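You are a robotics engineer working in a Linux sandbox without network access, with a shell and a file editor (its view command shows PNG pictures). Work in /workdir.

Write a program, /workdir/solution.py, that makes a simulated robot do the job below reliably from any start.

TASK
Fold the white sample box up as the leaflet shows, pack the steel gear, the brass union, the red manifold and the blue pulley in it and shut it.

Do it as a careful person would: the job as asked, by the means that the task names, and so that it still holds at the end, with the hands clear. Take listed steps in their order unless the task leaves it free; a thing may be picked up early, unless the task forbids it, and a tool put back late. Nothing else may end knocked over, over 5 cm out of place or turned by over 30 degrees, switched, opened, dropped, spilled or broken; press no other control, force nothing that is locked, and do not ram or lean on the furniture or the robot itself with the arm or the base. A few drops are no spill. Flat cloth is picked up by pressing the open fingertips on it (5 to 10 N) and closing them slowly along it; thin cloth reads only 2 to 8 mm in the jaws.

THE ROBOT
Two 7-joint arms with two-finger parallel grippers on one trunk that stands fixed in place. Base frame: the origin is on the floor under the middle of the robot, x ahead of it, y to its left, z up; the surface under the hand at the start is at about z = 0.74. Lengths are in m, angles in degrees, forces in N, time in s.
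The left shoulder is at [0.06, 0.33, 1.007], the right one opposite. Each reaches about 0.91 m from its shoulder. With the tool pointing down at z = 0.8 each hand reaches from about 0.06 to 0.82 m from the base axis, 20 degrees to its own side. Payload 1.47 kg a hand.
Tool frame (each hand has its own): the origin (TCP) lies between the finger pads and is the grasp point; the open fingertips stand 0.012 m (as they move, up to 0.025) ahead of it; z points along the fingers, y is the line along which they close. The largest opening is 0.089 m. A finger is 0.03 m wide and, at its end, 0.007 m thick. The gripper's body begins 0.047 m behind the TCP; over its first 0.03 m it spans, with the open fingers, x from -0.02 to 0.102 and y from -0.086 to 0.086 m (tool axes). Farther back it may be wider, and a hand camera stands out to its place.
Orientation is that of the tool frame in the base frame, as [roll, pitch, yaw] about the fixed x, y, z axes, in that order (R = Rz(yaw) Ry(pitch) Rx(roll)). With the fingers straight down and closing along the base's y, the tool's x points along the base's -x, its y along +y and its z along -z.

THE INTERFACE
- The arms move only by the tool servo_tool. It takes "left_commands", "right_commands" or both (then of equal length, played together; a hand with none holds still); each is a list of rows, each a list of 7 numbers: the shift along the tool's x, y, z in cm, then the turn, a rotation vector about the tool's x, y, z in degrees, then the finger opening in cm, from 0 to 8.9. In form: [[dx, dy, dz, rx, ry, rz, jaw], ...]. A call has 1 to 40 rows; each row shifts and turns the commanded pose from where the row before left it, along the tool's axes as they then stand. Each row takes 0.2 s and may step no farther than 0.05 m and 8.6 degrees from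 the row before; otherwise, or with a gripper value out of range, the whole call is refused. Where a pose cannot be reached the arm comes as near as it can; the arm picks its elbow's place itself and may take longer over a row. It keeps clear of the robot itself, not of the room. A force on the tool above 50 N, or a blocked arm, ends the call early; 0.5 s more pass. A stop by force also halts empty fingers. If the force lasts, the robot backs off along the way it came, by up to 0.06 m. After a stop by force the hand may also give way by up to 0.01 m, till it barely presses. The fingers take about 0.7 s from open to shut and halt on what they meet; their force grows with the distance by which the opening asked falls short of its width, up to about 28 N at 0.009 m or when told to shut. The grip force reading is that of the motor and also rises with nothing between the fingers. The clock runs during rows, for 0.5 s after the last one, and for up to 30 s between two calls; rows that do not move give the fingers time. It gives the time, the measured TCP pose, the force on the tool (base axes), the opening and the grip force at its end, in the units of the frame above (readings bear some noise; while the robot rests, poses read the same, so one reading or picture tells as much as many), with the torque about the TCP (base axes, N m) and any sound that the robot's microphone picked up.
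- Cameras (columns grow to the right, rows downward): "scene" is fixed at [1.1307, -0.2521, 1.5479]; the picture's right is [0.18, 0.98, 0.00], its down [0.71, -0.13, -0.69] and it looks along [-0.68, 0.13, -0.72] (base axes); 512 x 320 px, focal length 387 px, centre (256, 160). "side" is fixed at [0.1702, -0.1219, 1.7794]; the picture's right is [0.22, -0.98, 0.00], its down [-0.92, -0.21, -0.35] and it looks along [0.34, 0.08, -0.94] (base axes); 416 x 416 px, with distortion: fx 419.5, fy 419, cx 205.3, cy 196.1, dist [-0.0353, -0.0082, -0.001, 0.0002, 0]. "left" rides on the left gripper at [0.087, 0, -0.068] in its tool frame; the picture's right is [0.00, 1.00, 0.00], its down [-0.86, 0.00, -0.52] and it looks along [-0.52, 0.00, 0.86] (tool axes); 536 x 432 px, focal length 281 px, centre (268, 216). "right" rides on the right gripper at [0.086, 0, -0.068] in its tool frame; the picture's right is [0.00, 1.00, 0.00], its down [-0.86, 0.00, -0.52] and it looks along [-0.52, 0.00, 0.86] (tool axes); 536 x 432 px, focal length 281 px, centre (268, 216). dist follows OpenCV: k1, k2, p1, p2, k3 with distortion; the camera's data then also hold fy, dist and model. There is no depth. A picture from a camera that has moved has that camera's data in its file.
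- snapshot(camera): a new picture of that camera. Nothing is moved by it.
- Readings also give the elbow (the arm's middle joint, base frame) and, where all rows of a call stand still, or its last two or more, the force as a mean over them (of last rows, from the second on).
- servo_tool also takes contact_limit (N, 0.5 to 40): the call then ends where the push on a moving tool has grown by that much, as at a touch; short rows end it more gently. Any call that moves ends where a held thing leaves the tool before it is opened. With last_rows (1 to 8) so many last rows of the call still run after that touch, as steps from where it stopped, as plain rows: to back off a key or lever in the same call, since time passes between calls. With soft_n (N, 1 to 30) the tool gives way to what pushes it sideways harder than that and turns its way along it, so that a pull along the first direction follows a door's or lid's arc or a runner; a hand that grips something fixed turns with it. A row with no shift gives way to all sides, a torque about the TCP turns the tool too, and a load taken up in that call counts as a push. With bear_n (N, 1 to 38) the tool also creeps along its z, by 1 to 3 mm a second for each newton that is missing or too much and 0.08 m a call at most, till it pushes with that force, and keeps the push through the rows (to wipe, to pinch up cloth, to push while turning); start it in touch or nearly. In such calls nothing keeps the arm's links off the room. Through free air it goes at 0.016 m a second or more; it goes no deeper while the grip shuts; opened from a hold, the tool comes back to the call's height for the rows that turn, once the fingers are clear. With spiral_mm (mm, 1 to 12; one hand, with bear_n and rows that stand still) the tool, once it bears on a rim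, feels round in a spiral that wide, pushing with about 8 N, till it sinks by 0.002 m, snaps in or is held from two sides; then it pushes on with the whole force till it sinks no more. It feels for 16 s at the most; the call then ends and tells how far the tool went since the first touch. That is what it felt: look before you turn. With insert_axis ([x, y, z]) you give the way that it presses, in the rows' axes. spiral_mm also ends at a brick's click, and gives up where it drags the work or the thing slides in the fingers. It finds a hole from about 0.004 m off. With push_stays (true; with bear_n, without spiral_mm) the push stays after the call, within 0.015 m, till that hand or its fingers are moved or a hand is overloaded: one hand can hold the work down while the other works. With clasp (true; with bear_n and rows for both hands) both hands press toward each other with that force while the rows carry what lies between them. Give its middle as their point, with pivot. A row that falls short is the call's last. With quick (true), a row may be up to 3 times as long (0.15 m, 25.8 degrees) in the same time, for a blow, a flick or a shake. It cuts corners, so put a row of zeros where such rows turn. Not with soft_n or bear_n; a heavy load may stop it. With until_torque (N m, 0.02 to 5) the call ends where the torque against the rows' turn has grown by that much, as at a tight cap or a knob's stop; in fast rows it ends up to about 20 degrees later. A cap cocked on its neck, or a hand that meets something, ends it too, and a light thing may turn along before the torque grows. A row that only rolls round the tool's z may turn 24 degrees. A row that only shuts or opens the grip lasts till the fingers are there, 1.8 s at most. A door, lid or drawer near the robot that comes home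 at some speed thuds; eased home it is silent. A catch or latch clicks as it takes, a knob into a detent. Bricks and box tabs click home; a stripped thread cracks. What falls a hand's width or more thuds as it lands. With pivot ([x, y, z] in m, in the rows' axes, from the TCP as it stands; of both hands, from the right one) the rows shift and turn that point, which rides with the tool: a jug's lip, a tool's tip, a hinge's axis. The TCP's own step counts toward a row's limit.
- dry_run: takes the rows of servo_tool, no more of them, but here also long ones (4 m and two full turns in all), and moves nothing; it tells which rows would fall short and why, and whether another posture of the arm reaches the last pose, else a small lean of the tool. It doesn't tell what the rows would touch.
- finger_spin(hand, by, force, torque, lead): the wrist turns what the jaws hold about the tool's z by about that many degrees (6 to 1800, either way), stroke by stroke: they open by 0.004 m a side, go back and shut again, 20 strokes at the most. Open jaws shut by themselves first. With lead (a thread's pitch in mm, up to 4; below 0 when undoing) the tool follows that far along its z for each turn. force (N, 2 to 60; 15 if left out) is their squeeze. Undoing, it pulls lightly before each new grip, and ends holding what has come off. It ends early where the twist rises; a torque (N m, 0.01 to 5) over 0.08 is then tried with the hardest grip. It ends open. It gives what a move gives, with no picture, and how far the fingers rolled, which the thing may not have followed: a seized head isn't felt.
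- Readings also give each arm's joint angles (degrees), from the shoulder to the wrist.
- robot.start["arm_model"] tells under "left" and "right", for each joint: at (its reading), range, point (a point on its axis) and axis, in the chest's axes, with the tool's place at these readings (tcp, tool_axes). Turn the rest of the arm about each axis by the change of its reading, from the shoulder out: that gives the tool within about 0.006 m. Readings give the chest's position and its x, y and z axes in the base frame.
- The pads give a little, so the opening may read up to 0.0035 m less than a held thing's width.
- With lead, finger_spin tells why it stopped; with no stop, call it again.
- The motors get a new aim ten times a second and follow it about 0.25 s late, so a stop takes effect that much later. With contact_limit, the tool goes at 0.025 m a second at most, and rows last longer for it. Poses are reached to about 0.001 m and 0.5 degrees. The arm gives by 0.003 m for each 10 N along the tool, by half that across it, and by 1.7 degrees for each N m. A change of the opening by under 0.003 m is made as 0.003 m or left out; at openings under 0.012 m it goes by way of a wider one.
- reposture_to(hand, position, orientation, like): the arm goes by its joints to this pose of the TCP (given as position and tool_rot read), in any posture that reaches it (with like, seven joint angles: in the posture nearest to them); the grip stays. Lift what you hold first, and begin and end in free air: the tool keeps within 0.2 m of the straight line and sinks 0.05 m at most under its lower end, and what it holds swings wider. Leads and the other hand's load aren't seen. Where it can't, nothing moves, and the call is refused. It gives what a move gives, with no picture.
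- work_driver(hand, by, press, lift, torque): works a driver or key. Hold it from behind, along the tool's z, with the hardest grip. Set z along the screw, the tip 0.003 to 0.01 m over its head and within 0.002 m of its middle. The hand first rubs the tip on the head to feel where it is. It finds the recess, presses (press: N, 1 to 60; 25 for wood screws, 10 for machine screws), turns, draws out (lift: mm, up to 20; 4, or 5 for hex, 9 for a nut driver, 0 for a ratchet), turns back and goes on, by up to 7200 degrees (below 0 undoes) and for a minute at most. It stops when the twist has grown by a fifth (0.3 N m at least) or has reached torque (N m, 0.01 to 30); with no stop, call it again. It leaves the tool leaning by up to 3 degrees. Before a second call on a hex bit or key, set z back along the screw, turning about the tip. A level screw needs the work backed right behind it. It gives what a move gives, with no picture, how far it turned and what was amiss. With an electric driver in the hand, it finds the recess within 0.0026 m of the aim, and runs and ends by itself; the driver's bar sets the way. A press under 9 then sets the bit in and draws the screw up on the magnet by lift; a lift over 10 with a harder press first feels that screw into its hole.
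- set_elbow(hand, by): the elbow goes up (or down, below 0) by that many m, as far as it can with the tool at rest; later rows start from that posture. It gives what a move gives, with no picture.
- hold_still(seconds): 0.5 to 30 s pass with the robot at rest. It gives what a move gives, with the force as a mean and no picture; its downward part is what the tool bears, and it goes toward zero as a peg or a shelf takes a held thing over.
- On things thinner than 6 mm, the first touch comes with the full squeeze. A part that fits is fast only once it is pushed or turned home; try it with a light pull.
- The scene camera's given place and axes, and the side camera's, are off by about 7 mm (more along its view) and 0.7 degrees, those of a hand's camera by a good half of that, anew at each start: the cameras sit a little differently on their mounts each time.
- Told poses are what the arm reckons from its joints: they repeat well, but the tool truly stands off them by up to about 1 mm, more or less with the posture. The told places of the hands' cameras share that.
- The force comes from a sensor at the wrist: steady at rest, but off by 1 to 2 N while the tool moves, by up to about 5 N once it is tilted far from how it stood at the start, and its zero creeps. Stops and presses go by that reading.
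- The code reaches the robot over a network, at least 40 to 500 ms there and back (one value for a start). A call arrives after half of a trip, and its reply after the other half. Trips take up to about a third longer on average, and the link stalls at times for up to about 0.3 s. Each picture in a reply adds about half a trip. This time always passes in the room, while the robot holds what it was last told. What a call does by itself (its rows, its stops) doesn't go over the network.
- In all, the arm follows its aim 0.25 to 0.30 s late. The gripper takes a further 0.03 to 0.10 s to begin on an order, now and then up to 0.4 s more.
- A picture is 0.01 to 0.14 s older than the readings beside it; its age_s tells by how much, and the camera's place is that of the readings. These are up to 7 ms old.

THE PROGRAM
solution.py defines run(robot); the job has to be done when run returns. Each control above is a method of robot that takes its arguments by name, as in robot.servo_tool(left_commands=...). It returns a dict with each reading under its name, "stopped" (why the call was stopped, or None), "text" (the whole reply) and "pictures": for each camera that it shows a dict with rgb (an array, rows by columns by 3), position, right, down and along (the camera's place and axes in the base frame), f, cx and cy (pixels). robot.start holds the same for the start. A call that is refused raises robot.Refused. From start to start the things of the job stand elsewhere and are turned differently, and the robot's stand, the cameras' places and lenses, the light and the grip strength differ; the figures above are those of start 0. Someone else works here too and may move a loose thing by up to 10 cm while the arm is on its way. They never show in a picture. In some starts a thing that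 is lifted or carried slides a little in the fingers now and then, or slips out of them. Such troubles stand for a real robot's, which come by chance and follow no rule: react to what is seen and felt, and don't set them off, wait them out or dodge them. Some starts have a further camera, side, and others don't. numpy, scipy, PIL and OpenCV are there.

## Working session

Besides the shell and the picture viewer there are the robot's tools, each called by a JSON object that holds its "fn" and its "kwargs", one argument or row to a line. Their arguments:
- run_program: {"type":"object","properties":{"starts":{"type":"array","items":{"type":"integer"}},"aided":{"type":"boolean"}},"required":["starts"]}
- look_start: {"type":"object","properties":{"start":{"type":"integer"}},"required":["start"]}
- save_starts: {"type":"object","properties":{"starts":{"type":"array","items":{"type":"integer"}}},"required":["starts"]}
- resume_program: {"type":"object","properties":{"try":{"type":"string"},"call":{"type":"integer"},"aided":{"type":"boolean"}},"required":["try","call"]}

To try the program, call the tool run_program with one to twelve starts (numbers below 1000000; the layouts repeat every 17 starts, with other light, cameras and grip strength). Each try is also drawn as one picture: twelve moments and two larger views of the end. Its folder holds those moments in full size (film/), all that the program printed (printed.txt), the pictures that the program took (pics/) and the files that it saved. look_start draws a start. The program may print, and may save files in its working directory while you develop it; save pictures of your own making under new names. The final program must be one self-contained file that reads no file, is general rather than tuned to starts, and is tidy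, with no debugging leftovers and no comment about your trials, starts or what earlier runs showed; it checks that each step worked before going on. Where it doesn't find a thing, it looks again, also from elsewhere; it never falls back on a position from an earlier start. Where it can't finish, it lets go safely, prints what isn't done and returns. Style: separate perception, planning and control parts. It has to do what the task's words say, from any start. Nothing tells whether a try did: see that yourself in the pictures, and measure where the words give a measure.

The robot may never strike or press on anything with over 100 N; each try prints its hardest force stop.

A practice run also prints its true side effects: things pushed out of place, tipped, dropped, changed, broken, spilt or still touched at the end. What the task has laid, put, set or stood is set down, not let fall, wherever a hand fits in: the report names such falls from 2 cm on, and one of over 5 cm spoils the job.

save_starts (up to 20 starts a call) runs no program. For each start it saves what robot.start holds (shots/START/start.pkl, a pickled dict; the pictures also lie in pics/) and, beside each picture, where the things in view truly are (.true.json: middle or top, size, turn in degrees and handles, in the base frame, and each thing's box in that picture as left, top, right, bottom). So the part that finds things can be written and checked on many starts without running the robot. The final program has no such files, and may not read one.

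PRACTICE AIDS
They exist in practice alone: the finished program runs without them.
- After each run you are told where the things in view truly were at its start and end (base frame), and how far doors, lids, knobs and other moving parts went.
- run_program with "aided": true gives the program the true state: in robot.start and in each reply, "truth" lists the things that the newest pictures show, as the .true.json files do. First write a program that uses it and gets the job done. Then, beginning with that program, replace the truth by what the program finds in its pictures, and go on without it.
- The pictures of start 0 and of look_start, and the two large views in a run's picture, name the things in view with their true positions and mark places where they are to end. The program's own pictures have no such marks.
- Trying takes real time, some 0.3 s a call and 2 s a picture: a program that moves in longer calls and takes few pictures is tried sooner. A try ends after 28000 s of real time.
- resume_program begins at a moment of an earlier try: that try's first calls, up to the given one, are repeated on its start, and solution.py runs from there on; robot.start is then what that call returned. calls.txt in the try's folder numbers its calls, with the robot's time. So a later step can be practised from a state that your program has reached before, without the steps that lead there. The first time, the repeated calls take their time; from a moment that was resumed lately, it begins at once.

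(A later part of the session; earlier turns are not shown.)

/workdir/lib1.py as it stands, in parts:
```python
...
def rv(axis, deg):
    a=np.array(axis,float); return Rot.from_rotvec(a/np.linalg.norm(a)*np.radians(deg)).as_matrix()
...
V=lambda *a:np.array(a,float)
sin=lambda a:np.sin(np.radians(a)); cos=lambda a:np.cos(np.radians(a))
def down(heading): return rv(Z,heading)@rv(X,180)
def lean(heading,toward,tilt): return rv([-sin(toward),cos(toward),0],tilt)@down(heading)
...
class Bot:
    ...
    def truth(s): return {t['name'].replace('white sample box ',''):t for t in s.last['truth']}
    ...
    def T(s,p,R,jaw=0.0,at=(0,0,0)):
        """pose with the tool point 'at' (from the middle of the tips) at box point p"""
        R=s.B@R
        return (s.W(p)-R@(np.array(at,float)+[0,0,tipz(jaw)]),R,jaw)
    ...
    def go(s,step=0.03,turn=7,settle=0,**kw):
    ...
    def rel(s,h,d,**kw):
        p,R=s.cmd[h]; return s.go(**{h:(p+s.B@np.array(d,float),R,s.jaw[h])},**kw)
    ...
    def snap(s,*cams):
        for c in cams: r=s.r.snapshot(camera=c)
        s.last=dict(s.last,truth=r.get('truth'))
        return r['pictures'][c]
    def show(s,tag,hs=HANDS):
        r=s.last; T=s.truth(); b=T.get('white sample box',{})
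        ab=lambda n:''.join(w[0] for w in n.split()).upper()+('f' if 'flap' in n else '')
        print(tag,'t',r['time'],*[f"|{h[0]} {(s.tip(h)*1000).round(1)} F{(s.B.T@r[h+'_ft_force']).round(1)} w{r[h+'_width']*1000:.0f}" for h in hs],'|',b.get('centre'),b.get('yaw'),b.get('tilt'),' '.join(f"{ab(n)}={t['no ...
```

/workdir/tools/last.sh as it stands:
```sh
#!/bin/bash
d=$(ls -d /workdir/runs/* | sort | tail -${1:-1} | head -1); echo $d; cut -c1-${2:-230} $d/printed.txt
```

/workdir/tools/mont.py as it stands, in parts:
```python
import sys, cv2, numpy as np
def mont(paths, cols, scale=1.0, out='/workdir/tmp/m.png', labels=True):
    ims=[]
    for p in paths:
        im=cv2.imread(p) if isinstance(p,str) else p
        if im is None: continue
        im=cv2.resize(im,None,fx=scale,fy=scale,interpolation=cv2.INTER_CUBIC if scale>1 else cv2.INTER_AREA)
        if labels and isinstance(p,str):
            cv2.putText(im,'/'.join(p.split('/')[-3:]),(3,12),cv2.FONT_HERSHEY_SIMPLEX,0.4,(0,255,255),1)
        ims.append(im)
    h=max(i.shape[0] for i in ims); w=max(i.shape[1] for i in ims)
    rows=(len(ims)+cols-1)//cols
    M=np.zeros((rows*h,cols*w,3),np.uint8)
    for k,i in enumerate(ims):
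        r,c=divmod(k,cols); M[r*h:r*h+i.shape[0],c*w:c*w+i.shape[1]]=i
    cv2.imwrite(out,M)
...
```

```bash
cd /workdir && tail -4 runs/010_start0/calls.txt; cat > exp.py <<'EOF'
def F(b,h): return b.B.T@b.last[h+'_ft_force']
def run(robot):
    b=Bot(robot); T=b.T
    RF=lean(-90,0,10); J=0.02; A=(0,-J/2,0)
    def tip(a,r=0.04):
        u=V(cos(a),0,sin(a)); n=V(-sin(a),0,cos(a)); H=V(0.0915,0,0.0015)
        if a<80: return H+0.051*u-0.0015*n+0.011*V(-sin(10),0,-cos(10))
        return H+r*u-0.0015*n
    b.go(right=[T([0.16,0,0.058],RF,J,A),T([0.16,0,0.015],RF,J,A)]); b.show('behind')
    prev=30
    for top in (90,110,130,145,160,170):
        b.go(right=[T(tip(a),RF,J,A) for a in range(prev,top+1,5)],settle=2); b.show('top%d'%top)
        f=F(b,'right'); th=b.truth()['right side']['now']; print('    along',round(f@V(cos(th),0,sin(th)),1),'perp',round(-f@V(-sin(th),0,cos(th)),1))
        if top==145: b.snap('right')
        prev=top-65
        b.go(right=[T(tip(a),RF,J,A) for a in range(top,prev-1,-5)],settle=2); b.show('back')
    b.snap('right')
EOF
cat lib1.py exp.py > solution.py
```

```text
22 37.9 s servo_tool
23 39.6 s servo_tool
24 39.8 s snapshot
25 40.1 s snapshot
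```

{"fn": "resume_program", "kwargs": {
  "try": "runs/010_start0",
  "call": 23,
  "aided": true
}}

```text
start 0: the program ran to its end; ended at 92 s after 15 calls; force stops 0; side effects: sample box is still touched; sample box right side is still touched; picture: runs/011_start0/film.png
truly, at the start (base frame, m): white sample box middle [0.447, 0.0, 0.741], turned -10.0 degrees; steel gear middle [0.616, -0.354, 0.748], turned -10.0 degrees; white sample box inside top [0.447, 0.002, 0.743], turned -10.0 degrees; brass union middle [0.467, -0.336, 0.751], turned -12.0 degrees; red manifold middle [0.684, -0.426, 0.749], turned 4.0 degrees; blue pulley middle [0.608, -0.245, 0.749], turned -15.0 degrees; white sample box back wall middle [0.467, 0.121, 0.741], turned to -0.0 degrees (shut 90.0, open 0.0); white sample box right side middle [0.562, -0.02, 0.741], turned to 0.0 degrees (shut 90.0, open 0.0); white sample box left side middle [0.331, 0.02, 0.741], turned to 0.0 degrees (shut 90.0, open 0.0); white sample box front wall middle [0.426, -0.12, 0.741], turned to -0.0 degrees (shut 90.0, open 0.0); white sample box right back ear middle [0.583, 0.1, 0.741], turned to 0.0 degrees (shut 90.0, open 0.0); white sample box left back ear middle [0.352, 0.14, 0.741], turned to 0.0 degrees (shut 90.0, open 0.0); white sample box wall top middle [0.421, -0.149, 0.741], turned to -0.0 degrees (shut 90.0, open 0.0); white sample box right front ear middle [0.541, -0.14, 0.741], turned to -0.0 degrees (shut 90.0, open 0.0); white sample box left front ear middle [0.311, -0.1, 0.741], turned to -0.0 degrees (shut 90.0, open 0.0); white sample box inner wall middle [0.416, -0.177, 0.741], turned to -0.0 degrees (shut 90.0, open 0.0)
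truly, at the end (base frame, m): white sample box middle [0.449, -0.004, 0.741], turned -11.0 degrees; steel gear middle [0.616, -0.354, 0.748], turned -10.0 degrees; white sample box inside top [0.449, -0.002, 0.743], turned -11.0 degrees; brass union middle [0.467, -0.336, 0.751], turned -12.0 degrees; red manifold middle [0.684, -0.426, 0.749], turned 4.0 degrees; blue pulley middle [0.608, -0.245, 0.749], turned -15.0 degrees; white sample box right side middle [0.532, -0.02, 0.766], turned to 105.8 degrees (shut 90.0, open 0.0); white sample box left side middle [0.334, 0.019, 0.742], turned to 0.0 degrees (shut 90.0, open 0.0); white sample box left back ear middle [0.357, 0.138, 0.742], turned to 0.0 degrees (shut 90.0, open 0.0); white sample box back wall middle [0.472, 0.116, 0.741], turned to 0.0 degrees (shut 90.0, open 0.0); white sample box right back ear middle [0.565, 0.095, 0.769], turned to -21.9 degrees (shut 90.0, open 0.0); white sample box right front ear middle [0.519, -0.14, 0.769], turned to -21.9 degrees (shut 90.0, open 0.0); white sample box front wall middle [0.426, -0.124, 0.742], turned to -0.0 degrees (shut 90.0, open 0.0); white sample box left front ear middle [0.311, -0.102, 0.742], turned to -0.0 degrees (shut 90.0, open 0.0); white sample box wall top middle [0.42, -0.152, 0.742], turned to -0.0 degrees (shut 90.0, open 0.0); white sample box inner wall middle [0.415, -0.18, 0.742], turned to -0.0 degrees (shut 90.0, open 0.0)
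truly, parts that move: white sample box back wall turns from 90 (shut) to 0 (open) degrees: -0 at the start, -0 to -0 on the way, 0 at the end; white sample box right side turns from 90 (shut) to 0 (open) degrees: 0 at the start, 0 to 149 on the way, 105.8 at the end; white sample box left side turns from 90 (shut) to 0 (open) degrees: 0 at the start, 0 to 0 on the way, 0 at the end; white sample box front wall turns from 90 (shut) to 0 (open) degrees: -0 at the start, -0 to -0 on the way, -0 at the end; white sample box right back ear turns from 90 (shut) to 0 (open) degrees: 0 at the start, -34.5 to 0 on the way, -21.9 at the end; white sample box left back ear turns from 90 (shut) to 0 (open) degrees: 0 at the start, 0 to 0 on the way, 0 at the end; white sample box wall top turns from 90 (shut) to 0 (open) degrees: -0 at the start, -0 to -0 on the way, -0 at the end; white sample box right front ear turns from 90 (shut) to 0 (open) degrees: -0 at the start, -34.6 to -0 on the way, -21.9 at the end
behind t 41.0 |l [-50.4  21.1   7.1] F[-9.3  2.6 29.1] w0 |r [149.5   0.2  17.5] F[-0.1 -0.   0.7] w20 | [0.447, -0.003, 0.741] -11.0 0 RS=20 
top90 t 44.7 |l [-50.2  21.    7.1] F[-9.1  2.4 28.8] w0 |r [85.9 -0.6 45.8] F[4.4 0.3 1.7] w21 | [0.448, -0.003, 0.741] -11.0 0 RS=85 
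    along 2.0 perp 4.3
back t 48.7 |l [-49.9  21.    7.1] F[-8.8  2.4 28.4] w0 |r [126.6  -0.   13.5] F[-0.3  0.1  1.5] w20 | [0.448, -0.003, 0.741] -11.0 0 RS=29 
top110 t 53.4 |l [-49.7  21.1   7.5] F[-8.3  2.5 28.1] w0 |r [71.1 -0.5 43. ] F[ 4.2 -1.2 -0.7] w21 | [0.448, -0.003, 0.741] -11.0 0 RS=106 
    along -1.8 perp 3.9
back t 57.4 |l [-49.5  21.    7.6] F[-7.7  2.1 27.7] w0 |r [116.2  -0.5  28.1] F[-0.2 -0.  -0.1] w20 | [0.448, -0.003, 0.741] -11.0 0 RS=54 
top130 t 62.1 |l [-49.3  21.    7.5] F[-8.2  1.9 30.2] w0 |r [59.  -0.5 37.7] F[ 3.4 -1.6  2.1] w21 | [0.448, -0.003, 0.741] -11.0 0 RS=124 
    along -0.1 perp 4.0
back t 66.0 |l [-49.1  21.    7.5] F[-7.7  1.7 29.6] w0 |r [102.7  -0.2  38.5] F[ 0.2  0.1 -0.4] w20 | [0.448, -0.003, 0.741] -11.0 0 RS=66 
top145 t 70.5 |l [-49.1  21.    7. ] F[-7.3  1.7 29.5] w0 |r [52.6 -0.5 32.5] F[ 3.1 -1.3  5.4] w21 | [0.448, -0.004, 0.741] -11.0 0 RBE=-3 RFE=-3 RS=136 
    along 1.5 perp 6.0
back t 74.8 |l [-49.  21.   7.] F[-6.8  1.4 29.6] w0 |r [89.7 -0.3 43. ] F[ 0.  -0.1 -0.2] w20 | [0.449, -0.004, 0.741] -11.0 0 RBE=-1 RFE=-1 RS=82 
top160 t 79.3 |l [-48.8  20.9   7.1] F[-6.6  1.6 29.2] w0 |r [49.9  0.3 27.5] F[ 4.7 -3.7 11.7] w21 | [0.449, -0.004, 0.741] -11.0 0 RBE=-19 RFE=-19 RS=144 
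    along 3.2 perp 12.2
back t 83.2 |l [-48.6  21.    7.1] F[-6.8  1.4 29.2] w0 |r [79.5  0.1 43.7] F[ 0.7  0.3 -0.1] w20 | [0.449, -0.004, 0.741] -11.0 0 RBE=-8 RFE=-8 RS=96 
top170 t 87.7 |l [-48.5  20.9   7.1] F[-6.4  1.4 28.9] w0 |r [50.7 -0.3 22.9] F[ 7.5 -3.2 14.2] w22 | [0.449, -0.004, 0.741] -11.0 0 RBE=-34 RFE=-35 RS=149 
    along 0.9 perp 16.0
back t 91.6 |l [-48.2  20.7   7.4] F[-6.5  1.3 28.7] w0 |r [72.5 -0.3 42.9] F[0.3 0.1 0.6] w20 | [0.449, -0.004, 0.741] -11.0 0 RBE=-22 RFE=-22 RS=106
```

```bash
cd /workdir; tools/last.sh | head -6
```

```text
/workdir/runs/011_start0
behind t 41.0 |l [-50.4  21.1   7.1] F[-9.3  2.6 29.1] w0 |r [149.5   0.2  17.5] F[-0.1 -0.   0.7] w20 | [0.447, -0.003, 0.741] -11.0 0 RS=20 
top90 t 44.7 |l [-50.2  21.    7.1] F[-9.1  2.4 28.8] w0 |r [85.9 -0.6 45.8] F[4.4 0.3 1.7] w21 | [0.448, -0.003, 0.741] -11.0 0 RS=85 
    along 2.0 perp 4.3
back t 48.7 |l [-49.9  21.    7.1] F[-8.8  2.4 28.4] w0 |r [126.6  -0.   13.5] F[-0.3  0.1  1.5] w20 | [0.448, -0.003, 0.741] -11.0 0 RS=29 
top110 t 53.4 |l [-49.7  21.1   7.5] F[-8.3  2.5 28.1] w0 |r [71.1 -0.5 43. ] F[ 4.2 -1.2 -0.7] w21 | [0.448, -0.003, 0.741] -11.0 0 RS=106 
```

```bash
cd /workdir && cat > exp.py <<'EOF'
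def F(b,h): return b.B.T@b.last[h+'_ft_force']
def run(robot):
    b=Bot(robot); T=b.T
    RF=lean(-90,0,10); J=0.02; A=(0,-J/2,0)
    def tip(a,r=0.04):
        u=V(cos(a),0,sin(a)); n=V(-sin(a),0,cos(a)); H=V(0.0915,0,0.0015)
        if a<80: return H+0.051*u-0.0015*n+0.011*V(-sin(10),0,-cos(10))
        return H+r*u-0.0015*n
    b.go(right=[T([0.165,0,0.058],RF,J,A),T([0.165,0,0.015],RF,J,A)]); b.show('behind')
    prev=30
    for top,hold in ((135,0),(135,0),(135,20),(142,0),(150,0),(158,0)):
        b.go(right=[T(tip(a),RF,J,A) for a in range(prev,top,10)]+[T(tip(top),RF,J,A)],settle=2); b.show('top%d'%top)
        if hold:
            for k in range(4): b.last=robot.hold_still(seconds=hold/4); b.show('  hold')
        prev=50
        b.go(right=[T(tip(a),RF,J,A) for a in range(top,prev-1,-10)],settle=2); b.show('back')
        if hold: b.last=robot.hold_still(seconds=20); b.show('  later')
    b.snap('right')
EOF
cat lib1.py exp.py > solution.py
```

```text
(no output)
```

{"fn": "resume_program", "kwargs": {
  "try": "runs/010_start0",
  "call": 23,
  "aided": true
}}

```text
start 0: the program ran to its end; ended at 124 s after 19 calls; force stops 0; side effects: sample box is still touched; picture: runs/012_start0/film.png
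truly, at the start (base frame, m): white sample box middle [0.447, 0.0, 0.741], turned -10.0 degrees; steel gear middle [0.616, -0.354, 0.748], turned -10.0 degrees; white sample box inside top [0.447, 0.002, 0.743], turned -10.0 degrees; brass union middle [0.467, -0.336, 0.751], turned -12.0 degrees; red manifold middle [0.684, -0.426, 0.749], turned 4.0 degrees; blue pulley middle [0.608, -0.245, 0.749], turned -15.0 degrees; white sample box back wall middle [0.467, 0.121, 0.741], turned to -0.0 degrees (shut 90.0, open 0.0); white sample box right side middle [0.562, -0.02, 0.741], turned to 0.0 degrees (shut 90.0, open 0.0); white sample box left side middle [0.331, 0.02, 0.741], turned to 0.0 degrees (shut 90.0, open 0.0); white sample box front wall middle [0.426, -0.12, 0.741], turned to -0.0 degrees (shut 90.0, open 0.0); white sample box right back ear middle [0.583, 0.1, 0.741], turned to 0.0 degrees (shut 90.0, open 0.0); white sample box left back ear middle [0.352, 0.14, 0.741], turned to 0.0 degrees (shut 90.0, open 0.0); white sample box wall top middle [0.421, -0.149, 0.741], turned to -0.0 degrees (shut 90.0, open 0.0); white sample box right front ear middle [0.541, -0.14, 0.741], turned to -0.0 degrees (shut 90.0, open 0.0); white sample box left front ear middle [0.311, -0.1, 0.741], turned to -0.0 degrees (shut 90.0, open 0.0); white sample box inner wall middle [0.416, -0.177, 0.741], turned to -0.0 degrees (shut 90.0, open 0.0)
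truly, at the end (base frame, m): white sample box middle [0.45, -0.005, 0.741], turned -11.0 degrees; steel gear middle [0.616, -0.354, 0.748], turned -10.0 degrees; white sample box inside top [0.45, -0.003, 0.743], turned -11.0 degrees; brass union middle [0.467, -0.336, 0.751], turned -12.0 degrees; red manifold middle [0.684, -0.426, 0.749], turned 4.0 degrees; blue pulley middle [0.608, -0.245, 0.749], turned -15.0 degrees; white sample box right side middle [0.544, -0.023, 0.767], turned to 80.5 degrees (shut 90.0, open 0.0); white sample box left side middle [0.335, 0.018, 0.742], turned to 0.0 degrees (shut 90.0, open 0.0); white sample box left back ear middle [0.359, 0.138, 0.742], turned to 0.0 degrees (shut 90.0, open 0.0); white sample box back wall middle [0.474, 0.115, 0.741], turned to 0.0 degrees (shut 90.0, open 0.0); white sample box right back ear middle [0.57, 0.095, 0.766], turned to -4.8 degrees (shut 90.0, open 0.0); white sample box right front ear middle [0.522, -0.144, 0.766], turned to -4.8 degrees (shut 90.0, open 0.0); white sample box front wall middle [0.426, -0.125, 0.742], turned to -0.0 degrees (shut 90.0, open 0.0); white sample box left front ear middle [0.311, -0.102, 0.742], turned to -0.0 degrees (shut 90.0, open 0.0); white sample box wall top middle [0.42, -0.153, 0.742], turned to -0.0 degrees (shut 90.0, open 0.0); white sample box inner wall middle [0.415, -0.181, 0.742], turned to -0.0 degrees (shut 90.0, open 0.0)
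truly, parts that move: white sample box back wall turns from 90 (shut) to 0 (open) degrees: -0 at the start, -0 to -0 on the way, 0 at the end; white sample box right side turns from 90 (shut) to 0 (open) degrees: 0 at the start, 0 to 142.5 on the way, 80.5 at the end; white sample box left side turns from 90 (shut) to 0 (open) degrees: 0 at the start, 0 to 0 on the way, 0 at the end; white sample box front wall turns from 90 (shut) to 0 (open) degrees: -0 at the start, -0 to -0 on the way, -0 at the end; white sample box right back ear turns from 90 (shut) to 0 (open) degrees: 0 at the start, -16 to 0 on the way, -4.8 at the end; white sample box left back ear turns from 90 (shut) to 0 (open) degrees: 0 at the start, 0 to 0 on the way, 0 at the end; white sample box wall top turns from 90 (shut) to 0 (open) degrees: -0 at the start, -0 to -0 on the way, -0 at the end; white sample box right front ear turns from 90 (shut) to 0 (open) degrees: -0 at the start, -16 to -0 on the way, -4.8 at the end
.0 0 RS=28 
top135 t 44.7 |l [-50.2  21.    7.1] F[-8.9  2.5 28.6] w0 |r [57.5 -0.3 36.4] F[ 2.6 -0.3  3.1] w21 | [0.448, -0.003, 0.741] -11.0 0 RS=126 
back t 47.7 |l [-49.9  21.    7.1] F[-8.6  2.4 28.4] w0 |r [110.3  -0.3  33.8] F[-0.3 -0.1 -0.1] w20 | [0.448, -0.003, 0.741] -11.0 0 RS=66 
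top135 t 50.8 |l [-49.8  21.1   7.5] F[-8.3  2.2 28.2] w0 |r [55.9 -0.5 35.5] F[ 2.7 -0.3  2.3] w21 | [0.448, -0.003, 0.741] -11.0 0 RS=129 
back t 53.8 |l [-49.6  21.1   7.6] F[-8.   2.3 28.1] w0 |r [110.5  -0.5  34. ] F[-0.4  0.  -0.1] w20 | [0.448, -0.003, 0.741] -11.0 0 RS=70 
top135 t 57.0 |l [-49.4  21.    7.5] F[-8.3  3.  30.4] w0 |r [56.3 -0.5 35.8] F[ 3.  -0.3  1.6] w21 | [0.448, -0.003, 0.741] -11.0 0 RS=129 
  hold t 62.6 |l [-49.2  20.9   7.5] F[-8.1  2.9 30.2] w0 |r [56.2 -0.7 35.6] F[ 2.8 -0.5  1.4] w21 | [0.448, -0.003, 0.741] -11.0 0 RS=129 
  hold t 68.3 |l [-48.6  21.    7.3] F[-7.8  2.8 29.9] w0 |r [56.1 -0.5 35.5] F[ 2.7 -0.3  1.6] w21 | [0.448, -0.004, 0.741] -11.0 0 RS=130 
  hold t 74.0 |l [-48.5  20.9   7.3] F[-7.3  2.5 29.9] w0 |r [56.2 -0.7 35.4] F[ 2.8 -0.5  1.5] w21 | [0.449, -0.004, 0.741] -11.0 0 RS=130 
  hold t 79.7 |l [-48.3  20.8   7.3] F[-7.2  2.4 29.9] w0 |r [56.3 -0.8 35.4] F[ 2.9 -0.8  1.5] w21 | [0.449, -0.004, 0.741] -11.0 0 RS=130 
back t 82.8 |l [-48.2  20.8   7.4] F[-6.9  1.5 29. ] w0 |r [110.2  -0.6  34.1] F[-0.2  0.2 -0.1] w20 | [0.449, -0.004, 0.741] -11.0 0 RS=76 
  later t 103.5 |l [-47.6  20.4   7.3] F[-5.3  1.3 28.3] w0 |r [110.2  -0.6  34.1] F[-0.2  0.1  0.1] w20 | [0.449, -0.004, 0.741] -11.0 0 RS=76 
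top142 t 106.8 |l [-47.5  20.5   7.3] F[-6.3  1.6 30.5] w0 |r [54.2 -0.5 32.7] F[ 4.5 -0.3  2.2] w21 | [0.449, -0.004, 0.741] -11.0 0 RBE=-2 RFE=-2 RS=135 
back t 109.9 |l [-47.4  20.5   7.3] F[-6.1  1.4 30.4] w0 |r [112.6   0.   31.9] F[-0.4  0.2  0. ] w20 | [0.45, -0.004, 0.741] -11.0 0 RBE=-1 RFE=-1 RS=73 
top150 t 113.3 |l [-47.3  20.4   7.3] F[-5.7  1.4 30.2] w0 |r [52.2 -0.6 30.9] F[ 4.2 -1.8  7. ] w21 | [0.45, -0.005, 0.741] -11.0 0 RBE=-8 RFE=-8 RS=139 
back t 116.6 |l [-47.2  20.4   7.3] F[-5.7  1.6 30. ] w0 |r [113.7  -0.5  31.6] F[-0.5  0.1 -0.1] w20 | [0.45, -0.005, 0.741] -11.0 0 RBE=-1 RFE=-1 RS=71 
top158 t 120.2 |l [-47.1  20.3   7.3] F[-5.3  1.6 29.9] w0 |r [50.7  0.1 28.6] F[ 4.  -2.9 11.2] w21 | [0.45, -0.005, 0.741] -11.0 0 RBE=-16 RFE=-16 RS=142 
back t 123.5 |l [-47.1  20.3   7.3] F[-5.4  1.3 29.9] w0 |r [108.3  -0.6  36. ] F[-0.2 -0.  -0.1] w20 | [0.45, -0.005, 0.741] -11.0 0 RBE=-5 RFE=-5 RS=80
```

```bash
cd /workdir; tools/last.sh | head -6
```

```text
/workdir/runs/012_start0
behind t 41.0 |l [-50.4  21.1   7.1] F[-9.4  2.5 28.8] w0 |r [154.8  -0.3  17.2] F[-0.1  0.1  0.2] w20 | [0.447, -0.003, 0.741] -11.0 0 RS=28 
top135 t 44.7 |l [-50.2  21.    7.1] F[-8.9  2.5 28.6] w0 |r [57.5 -0.3 36.4] F[ 2.6 -0.3  3.1] w21 | [0.448, -0.003, 0.741] -11.0 0 RS=126 
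back t 47.7 |l [-49.9  21.    7.1] F[-8.6  2.4 28.4] w0 |r [110.3  -0.3  33.8] F[-0.3 -0.1 -0.1] w20 | [0.448, -0.003, 0.741] -11.0 0 RS=66 
top135 t 50.8 |l [-49.8  21.1   7.5] F[-8.3  2.2 28.2] w0 |r [55.9 -0.5 35.5] F[ 2.7 -0.3  2.3] w21 | [0.448, -0.003, 0.741] -11.0 0 RS=129 
back t 53.8 |l [-49.6  21.1   7.6] F[-8.   2.3 28.1] w0 |r [110.5  -0.5  34. ] F[-0.4  0.  -0.1] w20 | [0.448, -0.003, 0.741] -11.0 0 RS=70 
```

```bash
cd /workdir && cat > exp.py <<'EOF'
def F(b,h): return b.B.T@b.last[h+'_ft_force']
def run(robot):
    b=Bot(robot); T=b.T
    RF=lean(-90,0,10); J=0.03; A=(0,-J/2,0)
    def tip(a,r=0.04):
        u=V(cos(a),0,sin(a)); n=V(-sin(a),0,cos(a)); H=V(0.0915,0,0.0015)
        if a<80: return H+0.051*u-0.0015*n+0.011*V(-sin(10),0,-cos(10))
        return H+r*u-0.0015*n
    b.go(right=[T([0.165,0,0.058],RF,J,A),T([0.165,0,0.015],RF,J,A)]); b.show('behind')
    prev=30
    for top,hold in ((100,0),(120,0),(130,0),(138,0),(138,0),(138,15),(146,0),(155,0)):
        b.go(right=[T(tip(a),RF,J,A) for a in range(prev,top,10)]+[T(tip(top),RF,J,A)],settle=2); b.show('top%d'%top,['right'])
        if hold: b.last=robot.hold_still(seconds=hold); b.show('  hold',['right'])
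        prev=top-60
        b.go(right=[T(tip(a),RF,J,A) for a in range(top,prev+9,-10)]+[T(tip(prev+5)+[0,0,0.03],RF,J,A)],settle=2); b.show('   back',['right'])
        b.go(right=[T(tip(prev-10)+[0,0,0.03],RF,J,A),T(tip(prev-10),RF,J,A)])
EOF
cat lib1.py exp.py > solution.py
```

```text
(no output)
```

{"fn": "resume_program", "kwargs": {
  "try": "runs/010_start0",
  "call": 23,
  "aided": true
}}

```text
start 0: the program ran to its end; ended at 109 s after 26 calls; force stops 0; side effects: sample box is still touched; sample box right side is still touched; picture: runs/013_start0/film.png
truly, at the start (base frame, m): white sample box middle [0.447, 0.0, 0.741], turned -10.0 degrees; steel gear middle [0.616, -0.354, 0.748], turned -10.0 degrees; white sample box inside top [0.447, 0.002, 0.743], turned -10.0 degrees; brass union middle [0.467, -0.336, 0.751], turned -12.0 degrees; red manifold middle [0.684, -0.426, 0.749], turned 4.0 degrees; blue pulley middle [0.608, -0.245, 0.749], turned -15.0 degrees; white sample box back wall middle [0.467, 0.121, 0.741], turned to -0.0 degrees (shut 90.0, open 0.0); white sample box right side middle [0.562, -0.02, 0.741], turned to 0.0 degrees (shut 90.0, open 0.0); white sample box left side middle [0.331, 0.02, 0.741], turned to 0.0 degrees (shut 90.0, open 0.0); white sample box front wall middle [0.426, -0.12, 0.741], turned to -0.0 degrees (shut 90.0, open 0.0); white sample box right back ear middle [0.583, 0.1, 0.741], turned to 0.0 degrees (shut 90.0, open 0.0); white sample box left back ear middle [0.352, 0.14, 0.741], turned to 0.0 degrees (shut 90.0, open 0.0); white sample box wall top middle [0.421, -0.149, 0.741], turned to -0.0 degrees (shut 90.0, open 0.0); white sample box right front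 ear middle [0.541, -0.14, 0.741], turned to -0.0 degrees (shut 90.0, open 0.0); white sample box left front ear middle [0.311, -0.1, 0.741], turned to -0.0 degrees (shut 90.0, open 0.0); white sample box inner wall middle [0.416, -0.177, 0.741], turned to -0.0 degrees (shut 90.0, open 0.0)
truly, at the end (base frame, m): white sample box middle [0.449, -0.004, 0.741], turned -11.0 degrees; steel gear middle [0.616, -0.354, 0.748], turned -10.0 degrees; white sample box inside top [0.45, -0.003, 0.743], turned -11.0 degrees; brass union middle [0.467, -0.336, 0.751], turned -12.0 degrees; red manifold middle [0.684, -0.426, 0.749], turned 4.0 degrees; blue pulley middle [0.608, -0.245, 0.749], turned -15.0 degrees; white sample box right side middle [0.54, -0.022, 0.767], turned to 88.0 degrees (shut 90.0, open 0.0); white sample box left side middle [0.334, 0.018, 0.742], turned to 0.0 degrees (shut 90.0, open 0.0); white sample box left back ear middle [0.358, 0.138, 0.742], turned to 0.0 degrees (shut 90.0, open 0.0); white sample box back wall middle [0.473, 0.116, 0.741], turned to 0.0 degrees (shut 90.0, open 0.0); white sample box right back ear middle [0.565, 0.097, 0.767], turned to -3.3 degrees (shut 90.0, open 0.0); white sample box right front ear middle [0.518, -0.143, 0.767], turned to -3.3 degrees (shut 90.0, open 0.0); white sample box front wall middle [0.426, -0.124, 0.742], turned to -0.0 degrees (shut 90.0, open 0.0); white sample box left front ear middle [0.311, -0.102, 0.742], turned to -0.0 degrees (shut 90.0, open 0.0); white sample box wall top middle [0.42, -0.153, 0.742], turned to -0.0 degrees (shut 90.0, open 0.0); white sample box inner wall middle [0.415, -0.18, 0.742], turned to -0.0 degrees (shut 90.0, open 0.0)
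truly, parts that move: white sample box back wall turns from 90 (shut) to 0 (open) degrees: -0 at the start, -0 to -0 on the way, 0 at the end; white sample box right side turns from 90 (shut) to 0 (open) degrees: 0 at the start, 0 to 142.1 on the way, 88 at the end; white sample box left side turns from 90 (shut) to 0 (open) degrees: 0 at the start, 0 to 0 on the way, 0 at the end; white sample box front wall turns from 90 (shut) to 0 (open) degrees: -0 at the start, -0 to -0 on the way, -0 at the end; white sample box right back ear turns from 90 (shut) to 0 (open) degrees: 0 at the start, -14.6 to 0 on the way, -3.3 at the end; white sample box left back ear turns from 90 (shut) to 0 (open) degrees: 0 at the start, 0 to 0 on the way, 0 at the end; white sample box wall top turns from 90 (shut) to 0 (open) degrees: -0 at the start, -0 to -0 on the way, -0 at the end; white sample box right front ear turns from 90 (shut) to 0 (open) degrees: -0 at the start, -14.6 to -0 on the way, -3.3 at the end
behind t 41.0 |l [-50.4  21.1   7.1] F[-9.4  2.5 29.1] w0 |r [149.2   0.2  17.6] F[-0.   0.1  0.1] w30 | [0.447, -0.003, 0.741] -11.0 0 RS=23 
top100 t 43.9 |r [74.1 -0.8 46. ] F[ 4.  -1.1  1.5] w30 | [0.448, -0.003, 0.741] -11.0 0 RS=95 
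   back t 46.4 |r [111.7  -0.1  59. ] F[-0.1 -0.  -0.2] w30 | [0.448, -0.003, 0.741] -11.0 0 RS=48 
top120 t 50.9 |r [60.2 -0.7 41.1] F[ 4.2 -0.9  0.6] w30 | [0.448, -0.003, 0.741] -11.0 0 RS=115 
   back t 53.4 |r [97.6  0.3 70. ] F[-0.3  0.1 -0.1] w30 | [0.448, -0.003, 0.741] -11.0 0 RS=59 
top130 t 57.5 |r [54.3 -0.3 38. ] F[3.4 0.2 1.4] w30 | [0.448, -0.003, 0.741] -11.0 0 RS=125 
   back t 60.0 |r [89.9 -0.2 72.5] F[-0.3  0.3  0.1] w30 | [0.448, -0.003, 0.741] -11.0 0 RS=66 
top138 t 64.1 |r [49.9 -0.4 34.4] F[ 2.8 -1.6  2.5] w30 | [0.448, -0.003, 0.741] -11.0 0 RS=133 
   back t 66.6 |r [83.2 -0.3 74.1] F[-0.1  0.1 -0.2] w30 | [0.448, -0.004, 0.741] -11.0 0 RS=72 
top138 t 70.4 |r [49.9 -0.4 34.3] F[ 3.  -0.9  2. ] w30 | [0.449, -0.004, 0.741] -11.0 0 RS=134 
   back t 72.9 |r [83.2 -0.  73.8] F[-0.2  0.2 -0.1] w30 | [0.449, -0.004, 0.741] -11.0 0 RS=75 
top138 t 76.6 |r [49.9 -0.5 34. ] F[ 3.2 -0.2  1.4] w30 | [0.449, -0.004, 0.741] -11.0 0 RS=134 
  hold t 92.2 |r [50.1 -0.7 33.9] F[ 3.3 -0.4  1.3] w30 | [0.449, -0.004, 0.741] -11.0 0 RS=134 
   back t 94.8 |r [83.4 -0.  73.6] F[-0.2  0.2 -0.3] w30 | [0.449, -0.004, 0.741] -11.0 0 RS=80 
top146 t 98.6 |r [48.2 -0.3 32.1] F[ 4.1 -1.1  5.3] w30 | [0.449, -0.004, 0.741] -11.0 0 RBE=-5 RFE=-5 RS=138 
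   back t 101.3 |r [77.6  0.4 74.4] F[-0.1  0.1 -0.2] w30 | [0.449, -0.004, 0.741] -11.0 0 RBE=-1 RFE=-1 RS=81 
top155 t 105.4 |r [46.2 -0.1 29.2] F[ 4.3 -3.4  9.6] w30 | [0.449, -0.004, 0.741] -11.0 0 RBE=-15 RFE=-15 RS=142 
   back t 108.2 |r [71.1 -0.3 74. ] F[-0.1  0.1 -0.2] w30 | [0.449, -0.004, 0.741] -11.0 0 RBE=-3 RFE=-3 RS=82
```

```bash
cd /workdir && cat > tools/common.py <<'EOF'
import json,glob,pickle,numpy as np,cv2
def truth(s):
    T={}
    for f in glob.glob(f'/workdir/shots/{s}/pics/*.true.json'):
        for t in json.load(open(f))['things']: T[t['name']]=t
    return T
def start(s): return pickle.load(open(f'/workdir/shots/{s}/start.pkl','rb'))
def load(path):
    c=json.load(open(path.replace('.png','.json')))
    c={k:(np.array(v) if isinstance(v,list) else v) for k,v in c.items()}
    c['rgb']=cv2.imread(path)[...,::-1].copy(); return c
def proj(c,P):
    P=P-c['position']; z=P@c['along']; x=(P@c['right'])/z; y=(P@c['down'])/z
    if 'dist' in c:
        k1,k2,p1,p2,k3=c['dist']; r=x*x+y*y; g=1+k1*r+k2*r*r+k3*r**3
        x,y=x*g+2*p1*x*y+p2*(r+2*x*x),y*g+p1*(r+2*y*y)+2*p2*x*y
    return c['cx']+c['f']*x,c['cy']+c.get('fy',c['f'])*y
EOF
python3 - <<'EOF'
import sys; sys.path.insert(0,'tools')
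from common import *; from mont import mont
ims=[]
for s in range(17):
    b=truth(s)['white sample box']; d=start(s); c=d['pictures']['scene']
    a=np.radians(b['yaw']); C=np.array(b['centre']); ex=np.array([np.cos(a),np.sin(a),0]); ey=np.array([-np.sin(a),np.cos(a),0])
    k=450
    Y,X=np.meshgrid(np.arange(0.48,-0.52,-1/k),np.arange(0.42,-0.25,-1/k))
    u,v=proj(c,C+X[...,None]*ex+Y[...,None]*ey)
    o=cv2.remap(c['rgb'][...,::-1],(u-.5).astype('f4'),(v-.5).astype('f4'),cv2.INTER_CUBIC)
    for x in (0.2,0.3): cv2.line(o,(0,int((0.42-x)*k)),(500,int((0.42-x)*k)),(0,255,0),1)
    cv2.putText(o,f"{s} {b['centre'][:2]} {b['yaw']}",(3,14),0,0.5,(0,255,255))
    ims.append(o)
mont(ims,4,1,'tmp/m.png')
EOF
```

```text
(no output)
```

View /workdir/tmp/m.png

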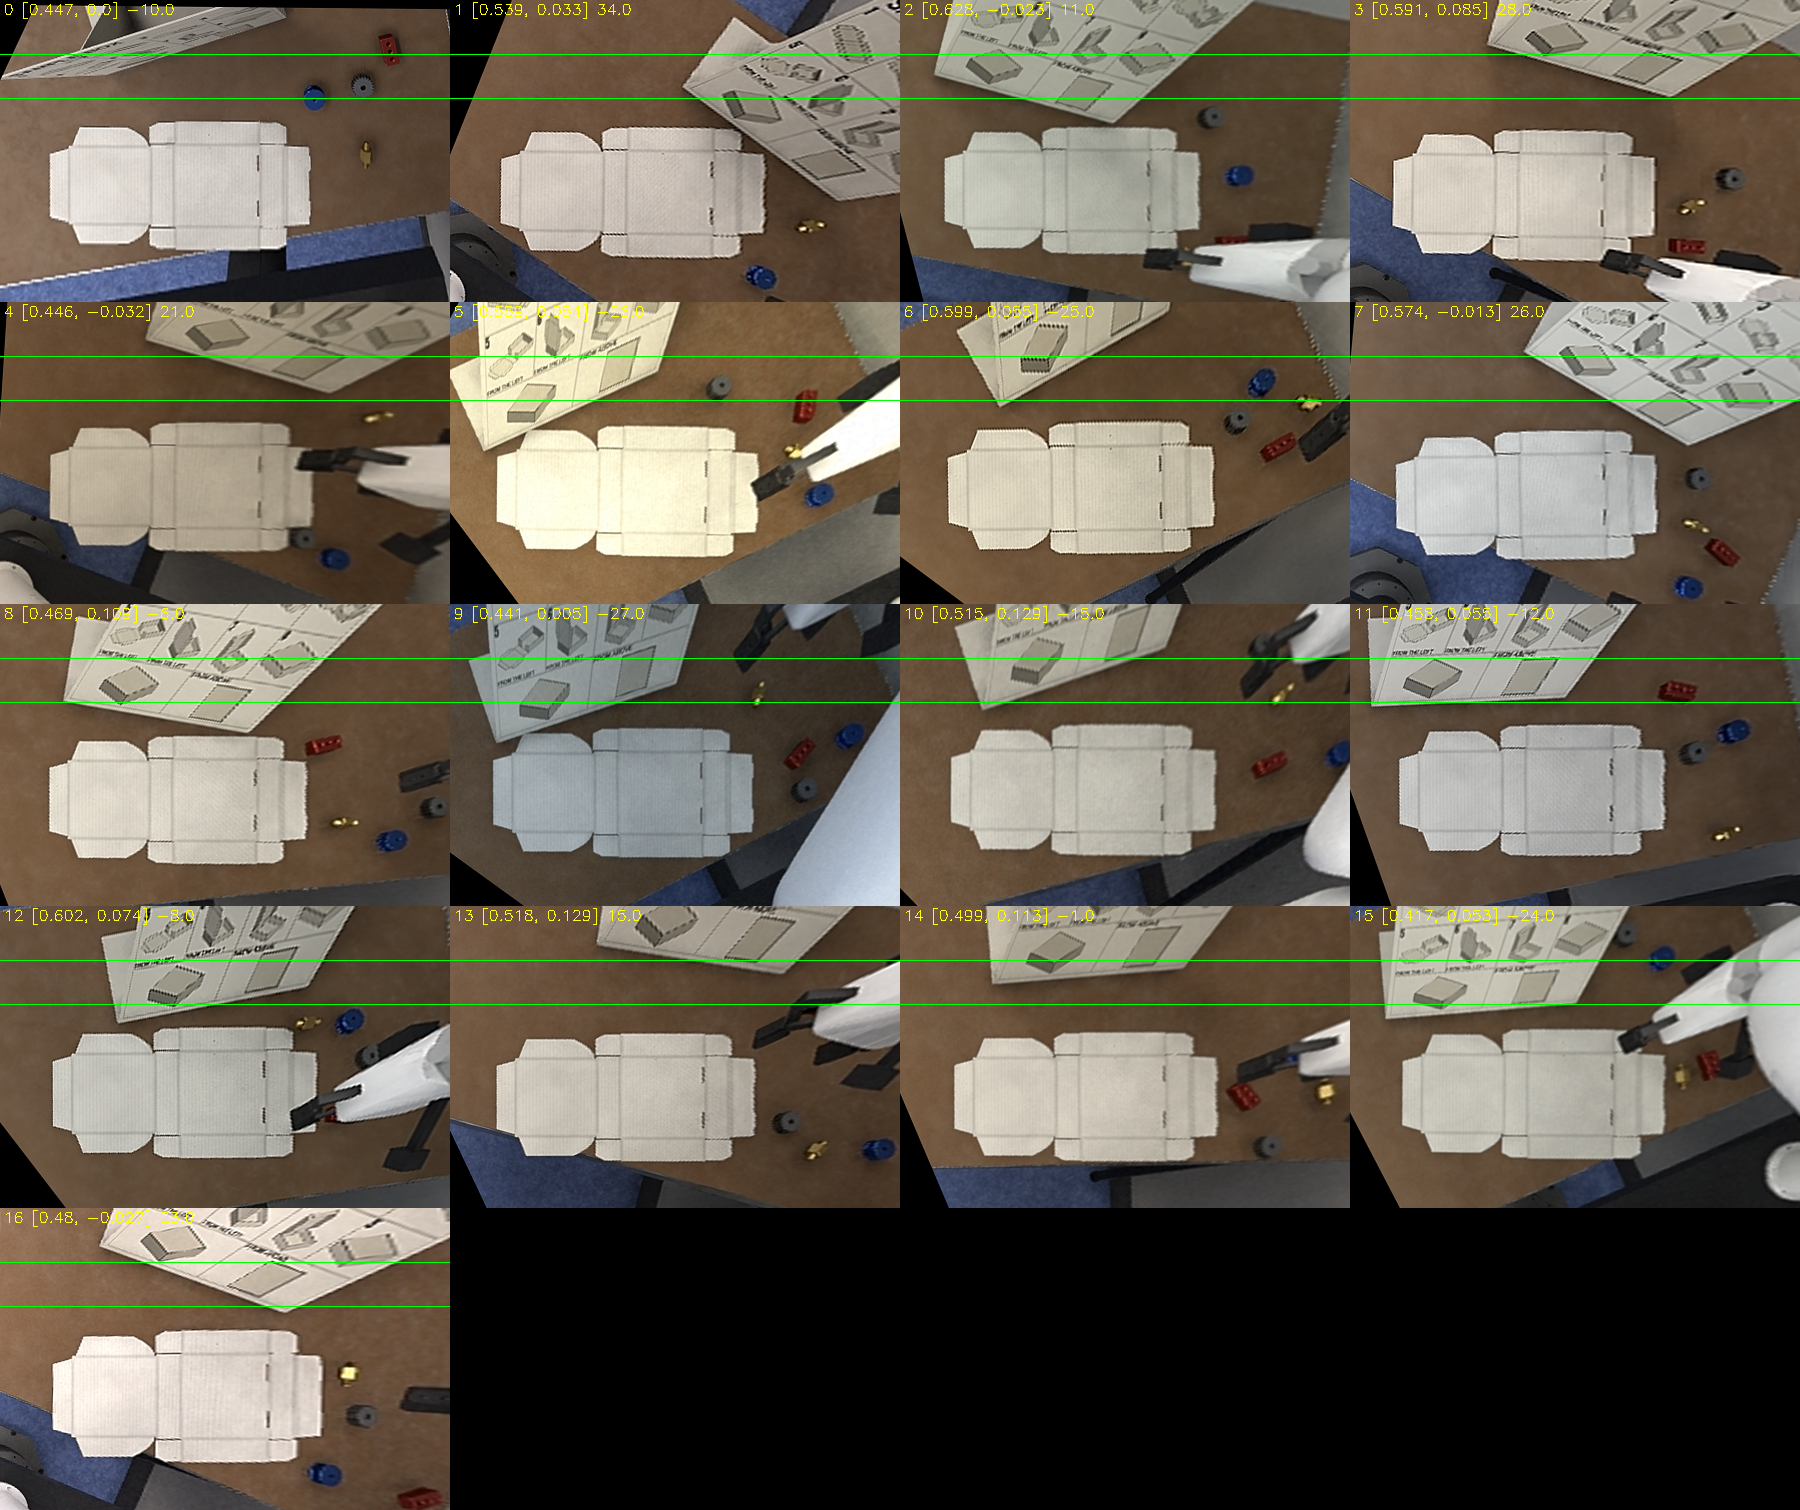

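```bash
cd /workdir && python3 - <<'EOF'
import sys; sys.path.insert(0,'tools')
from common import *; from mont import mont
ims=[]
for s in range(17):
    b=truth(s)['white sample box']; d=start(s); c=d['pictures']['side']
    k=330
    Y,X=np.meshgrid(np.arange(0.7,-0.7,-1/k),np.arange(1.1,0.15,-1/k))
    u,v=proj(c,np.dstack([X,Y,0*X+0.74]))
    o=cv2.remap(c['rgb'][...,::-1],(u-.5).astype('f4'),(v-.5).astype('f4'),cv2.INTER_CUBIC)
    for x in (0.3,0.5,0.7,0.9): cv2.line(o,(0,int((1.1-x)*k)),(500,int((1.1-x)*k)),(0,255,0),1)
    for y in (-0.3,0,0.3): cv2.line(o,(int((0.7-y)*k),0),(int((0.7-y)*k),500),(0,255,0),1)
    cv2.putText(o,f"{s} {b['centre'][:2]} {b['yaw']}",(3,14),0,0.5,(0,255,255))
    ims.append(o)
mont(ims,4,1,'tmp/m.png')
EOF
cat > exp.py <<'EOF'
def F(b,h): return b.B.T@b.last[h+'_ft_force']
def run(robot):
    b=Bot(robot); T=b.T
    RH=down(180); J=0.089
    b.go(left=T([0.0,0.05,0.02],RH,J))
    b.rel('left',[0,0,-0.025],contact_limit=3); b.show('touch',['left'])
    for f in (0.0015,0.002):
        b.rel('left',[0,0,-f],settle=2); b.show('press',['left'])
        for k in range(3):
            b.rel('left',[0.008,0.015,0],step=0.004); b.show('drag',['left'])
    p,R=b.cmd['left']
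    b.go(left=(p,rv(Z,35)@R,J),turn=2); b.show('turn',['left'])
    b.rel('left',[0,0,0.1])
EOF
cat lib1.py exp.py > solution.py
```

```text
(no output)
```

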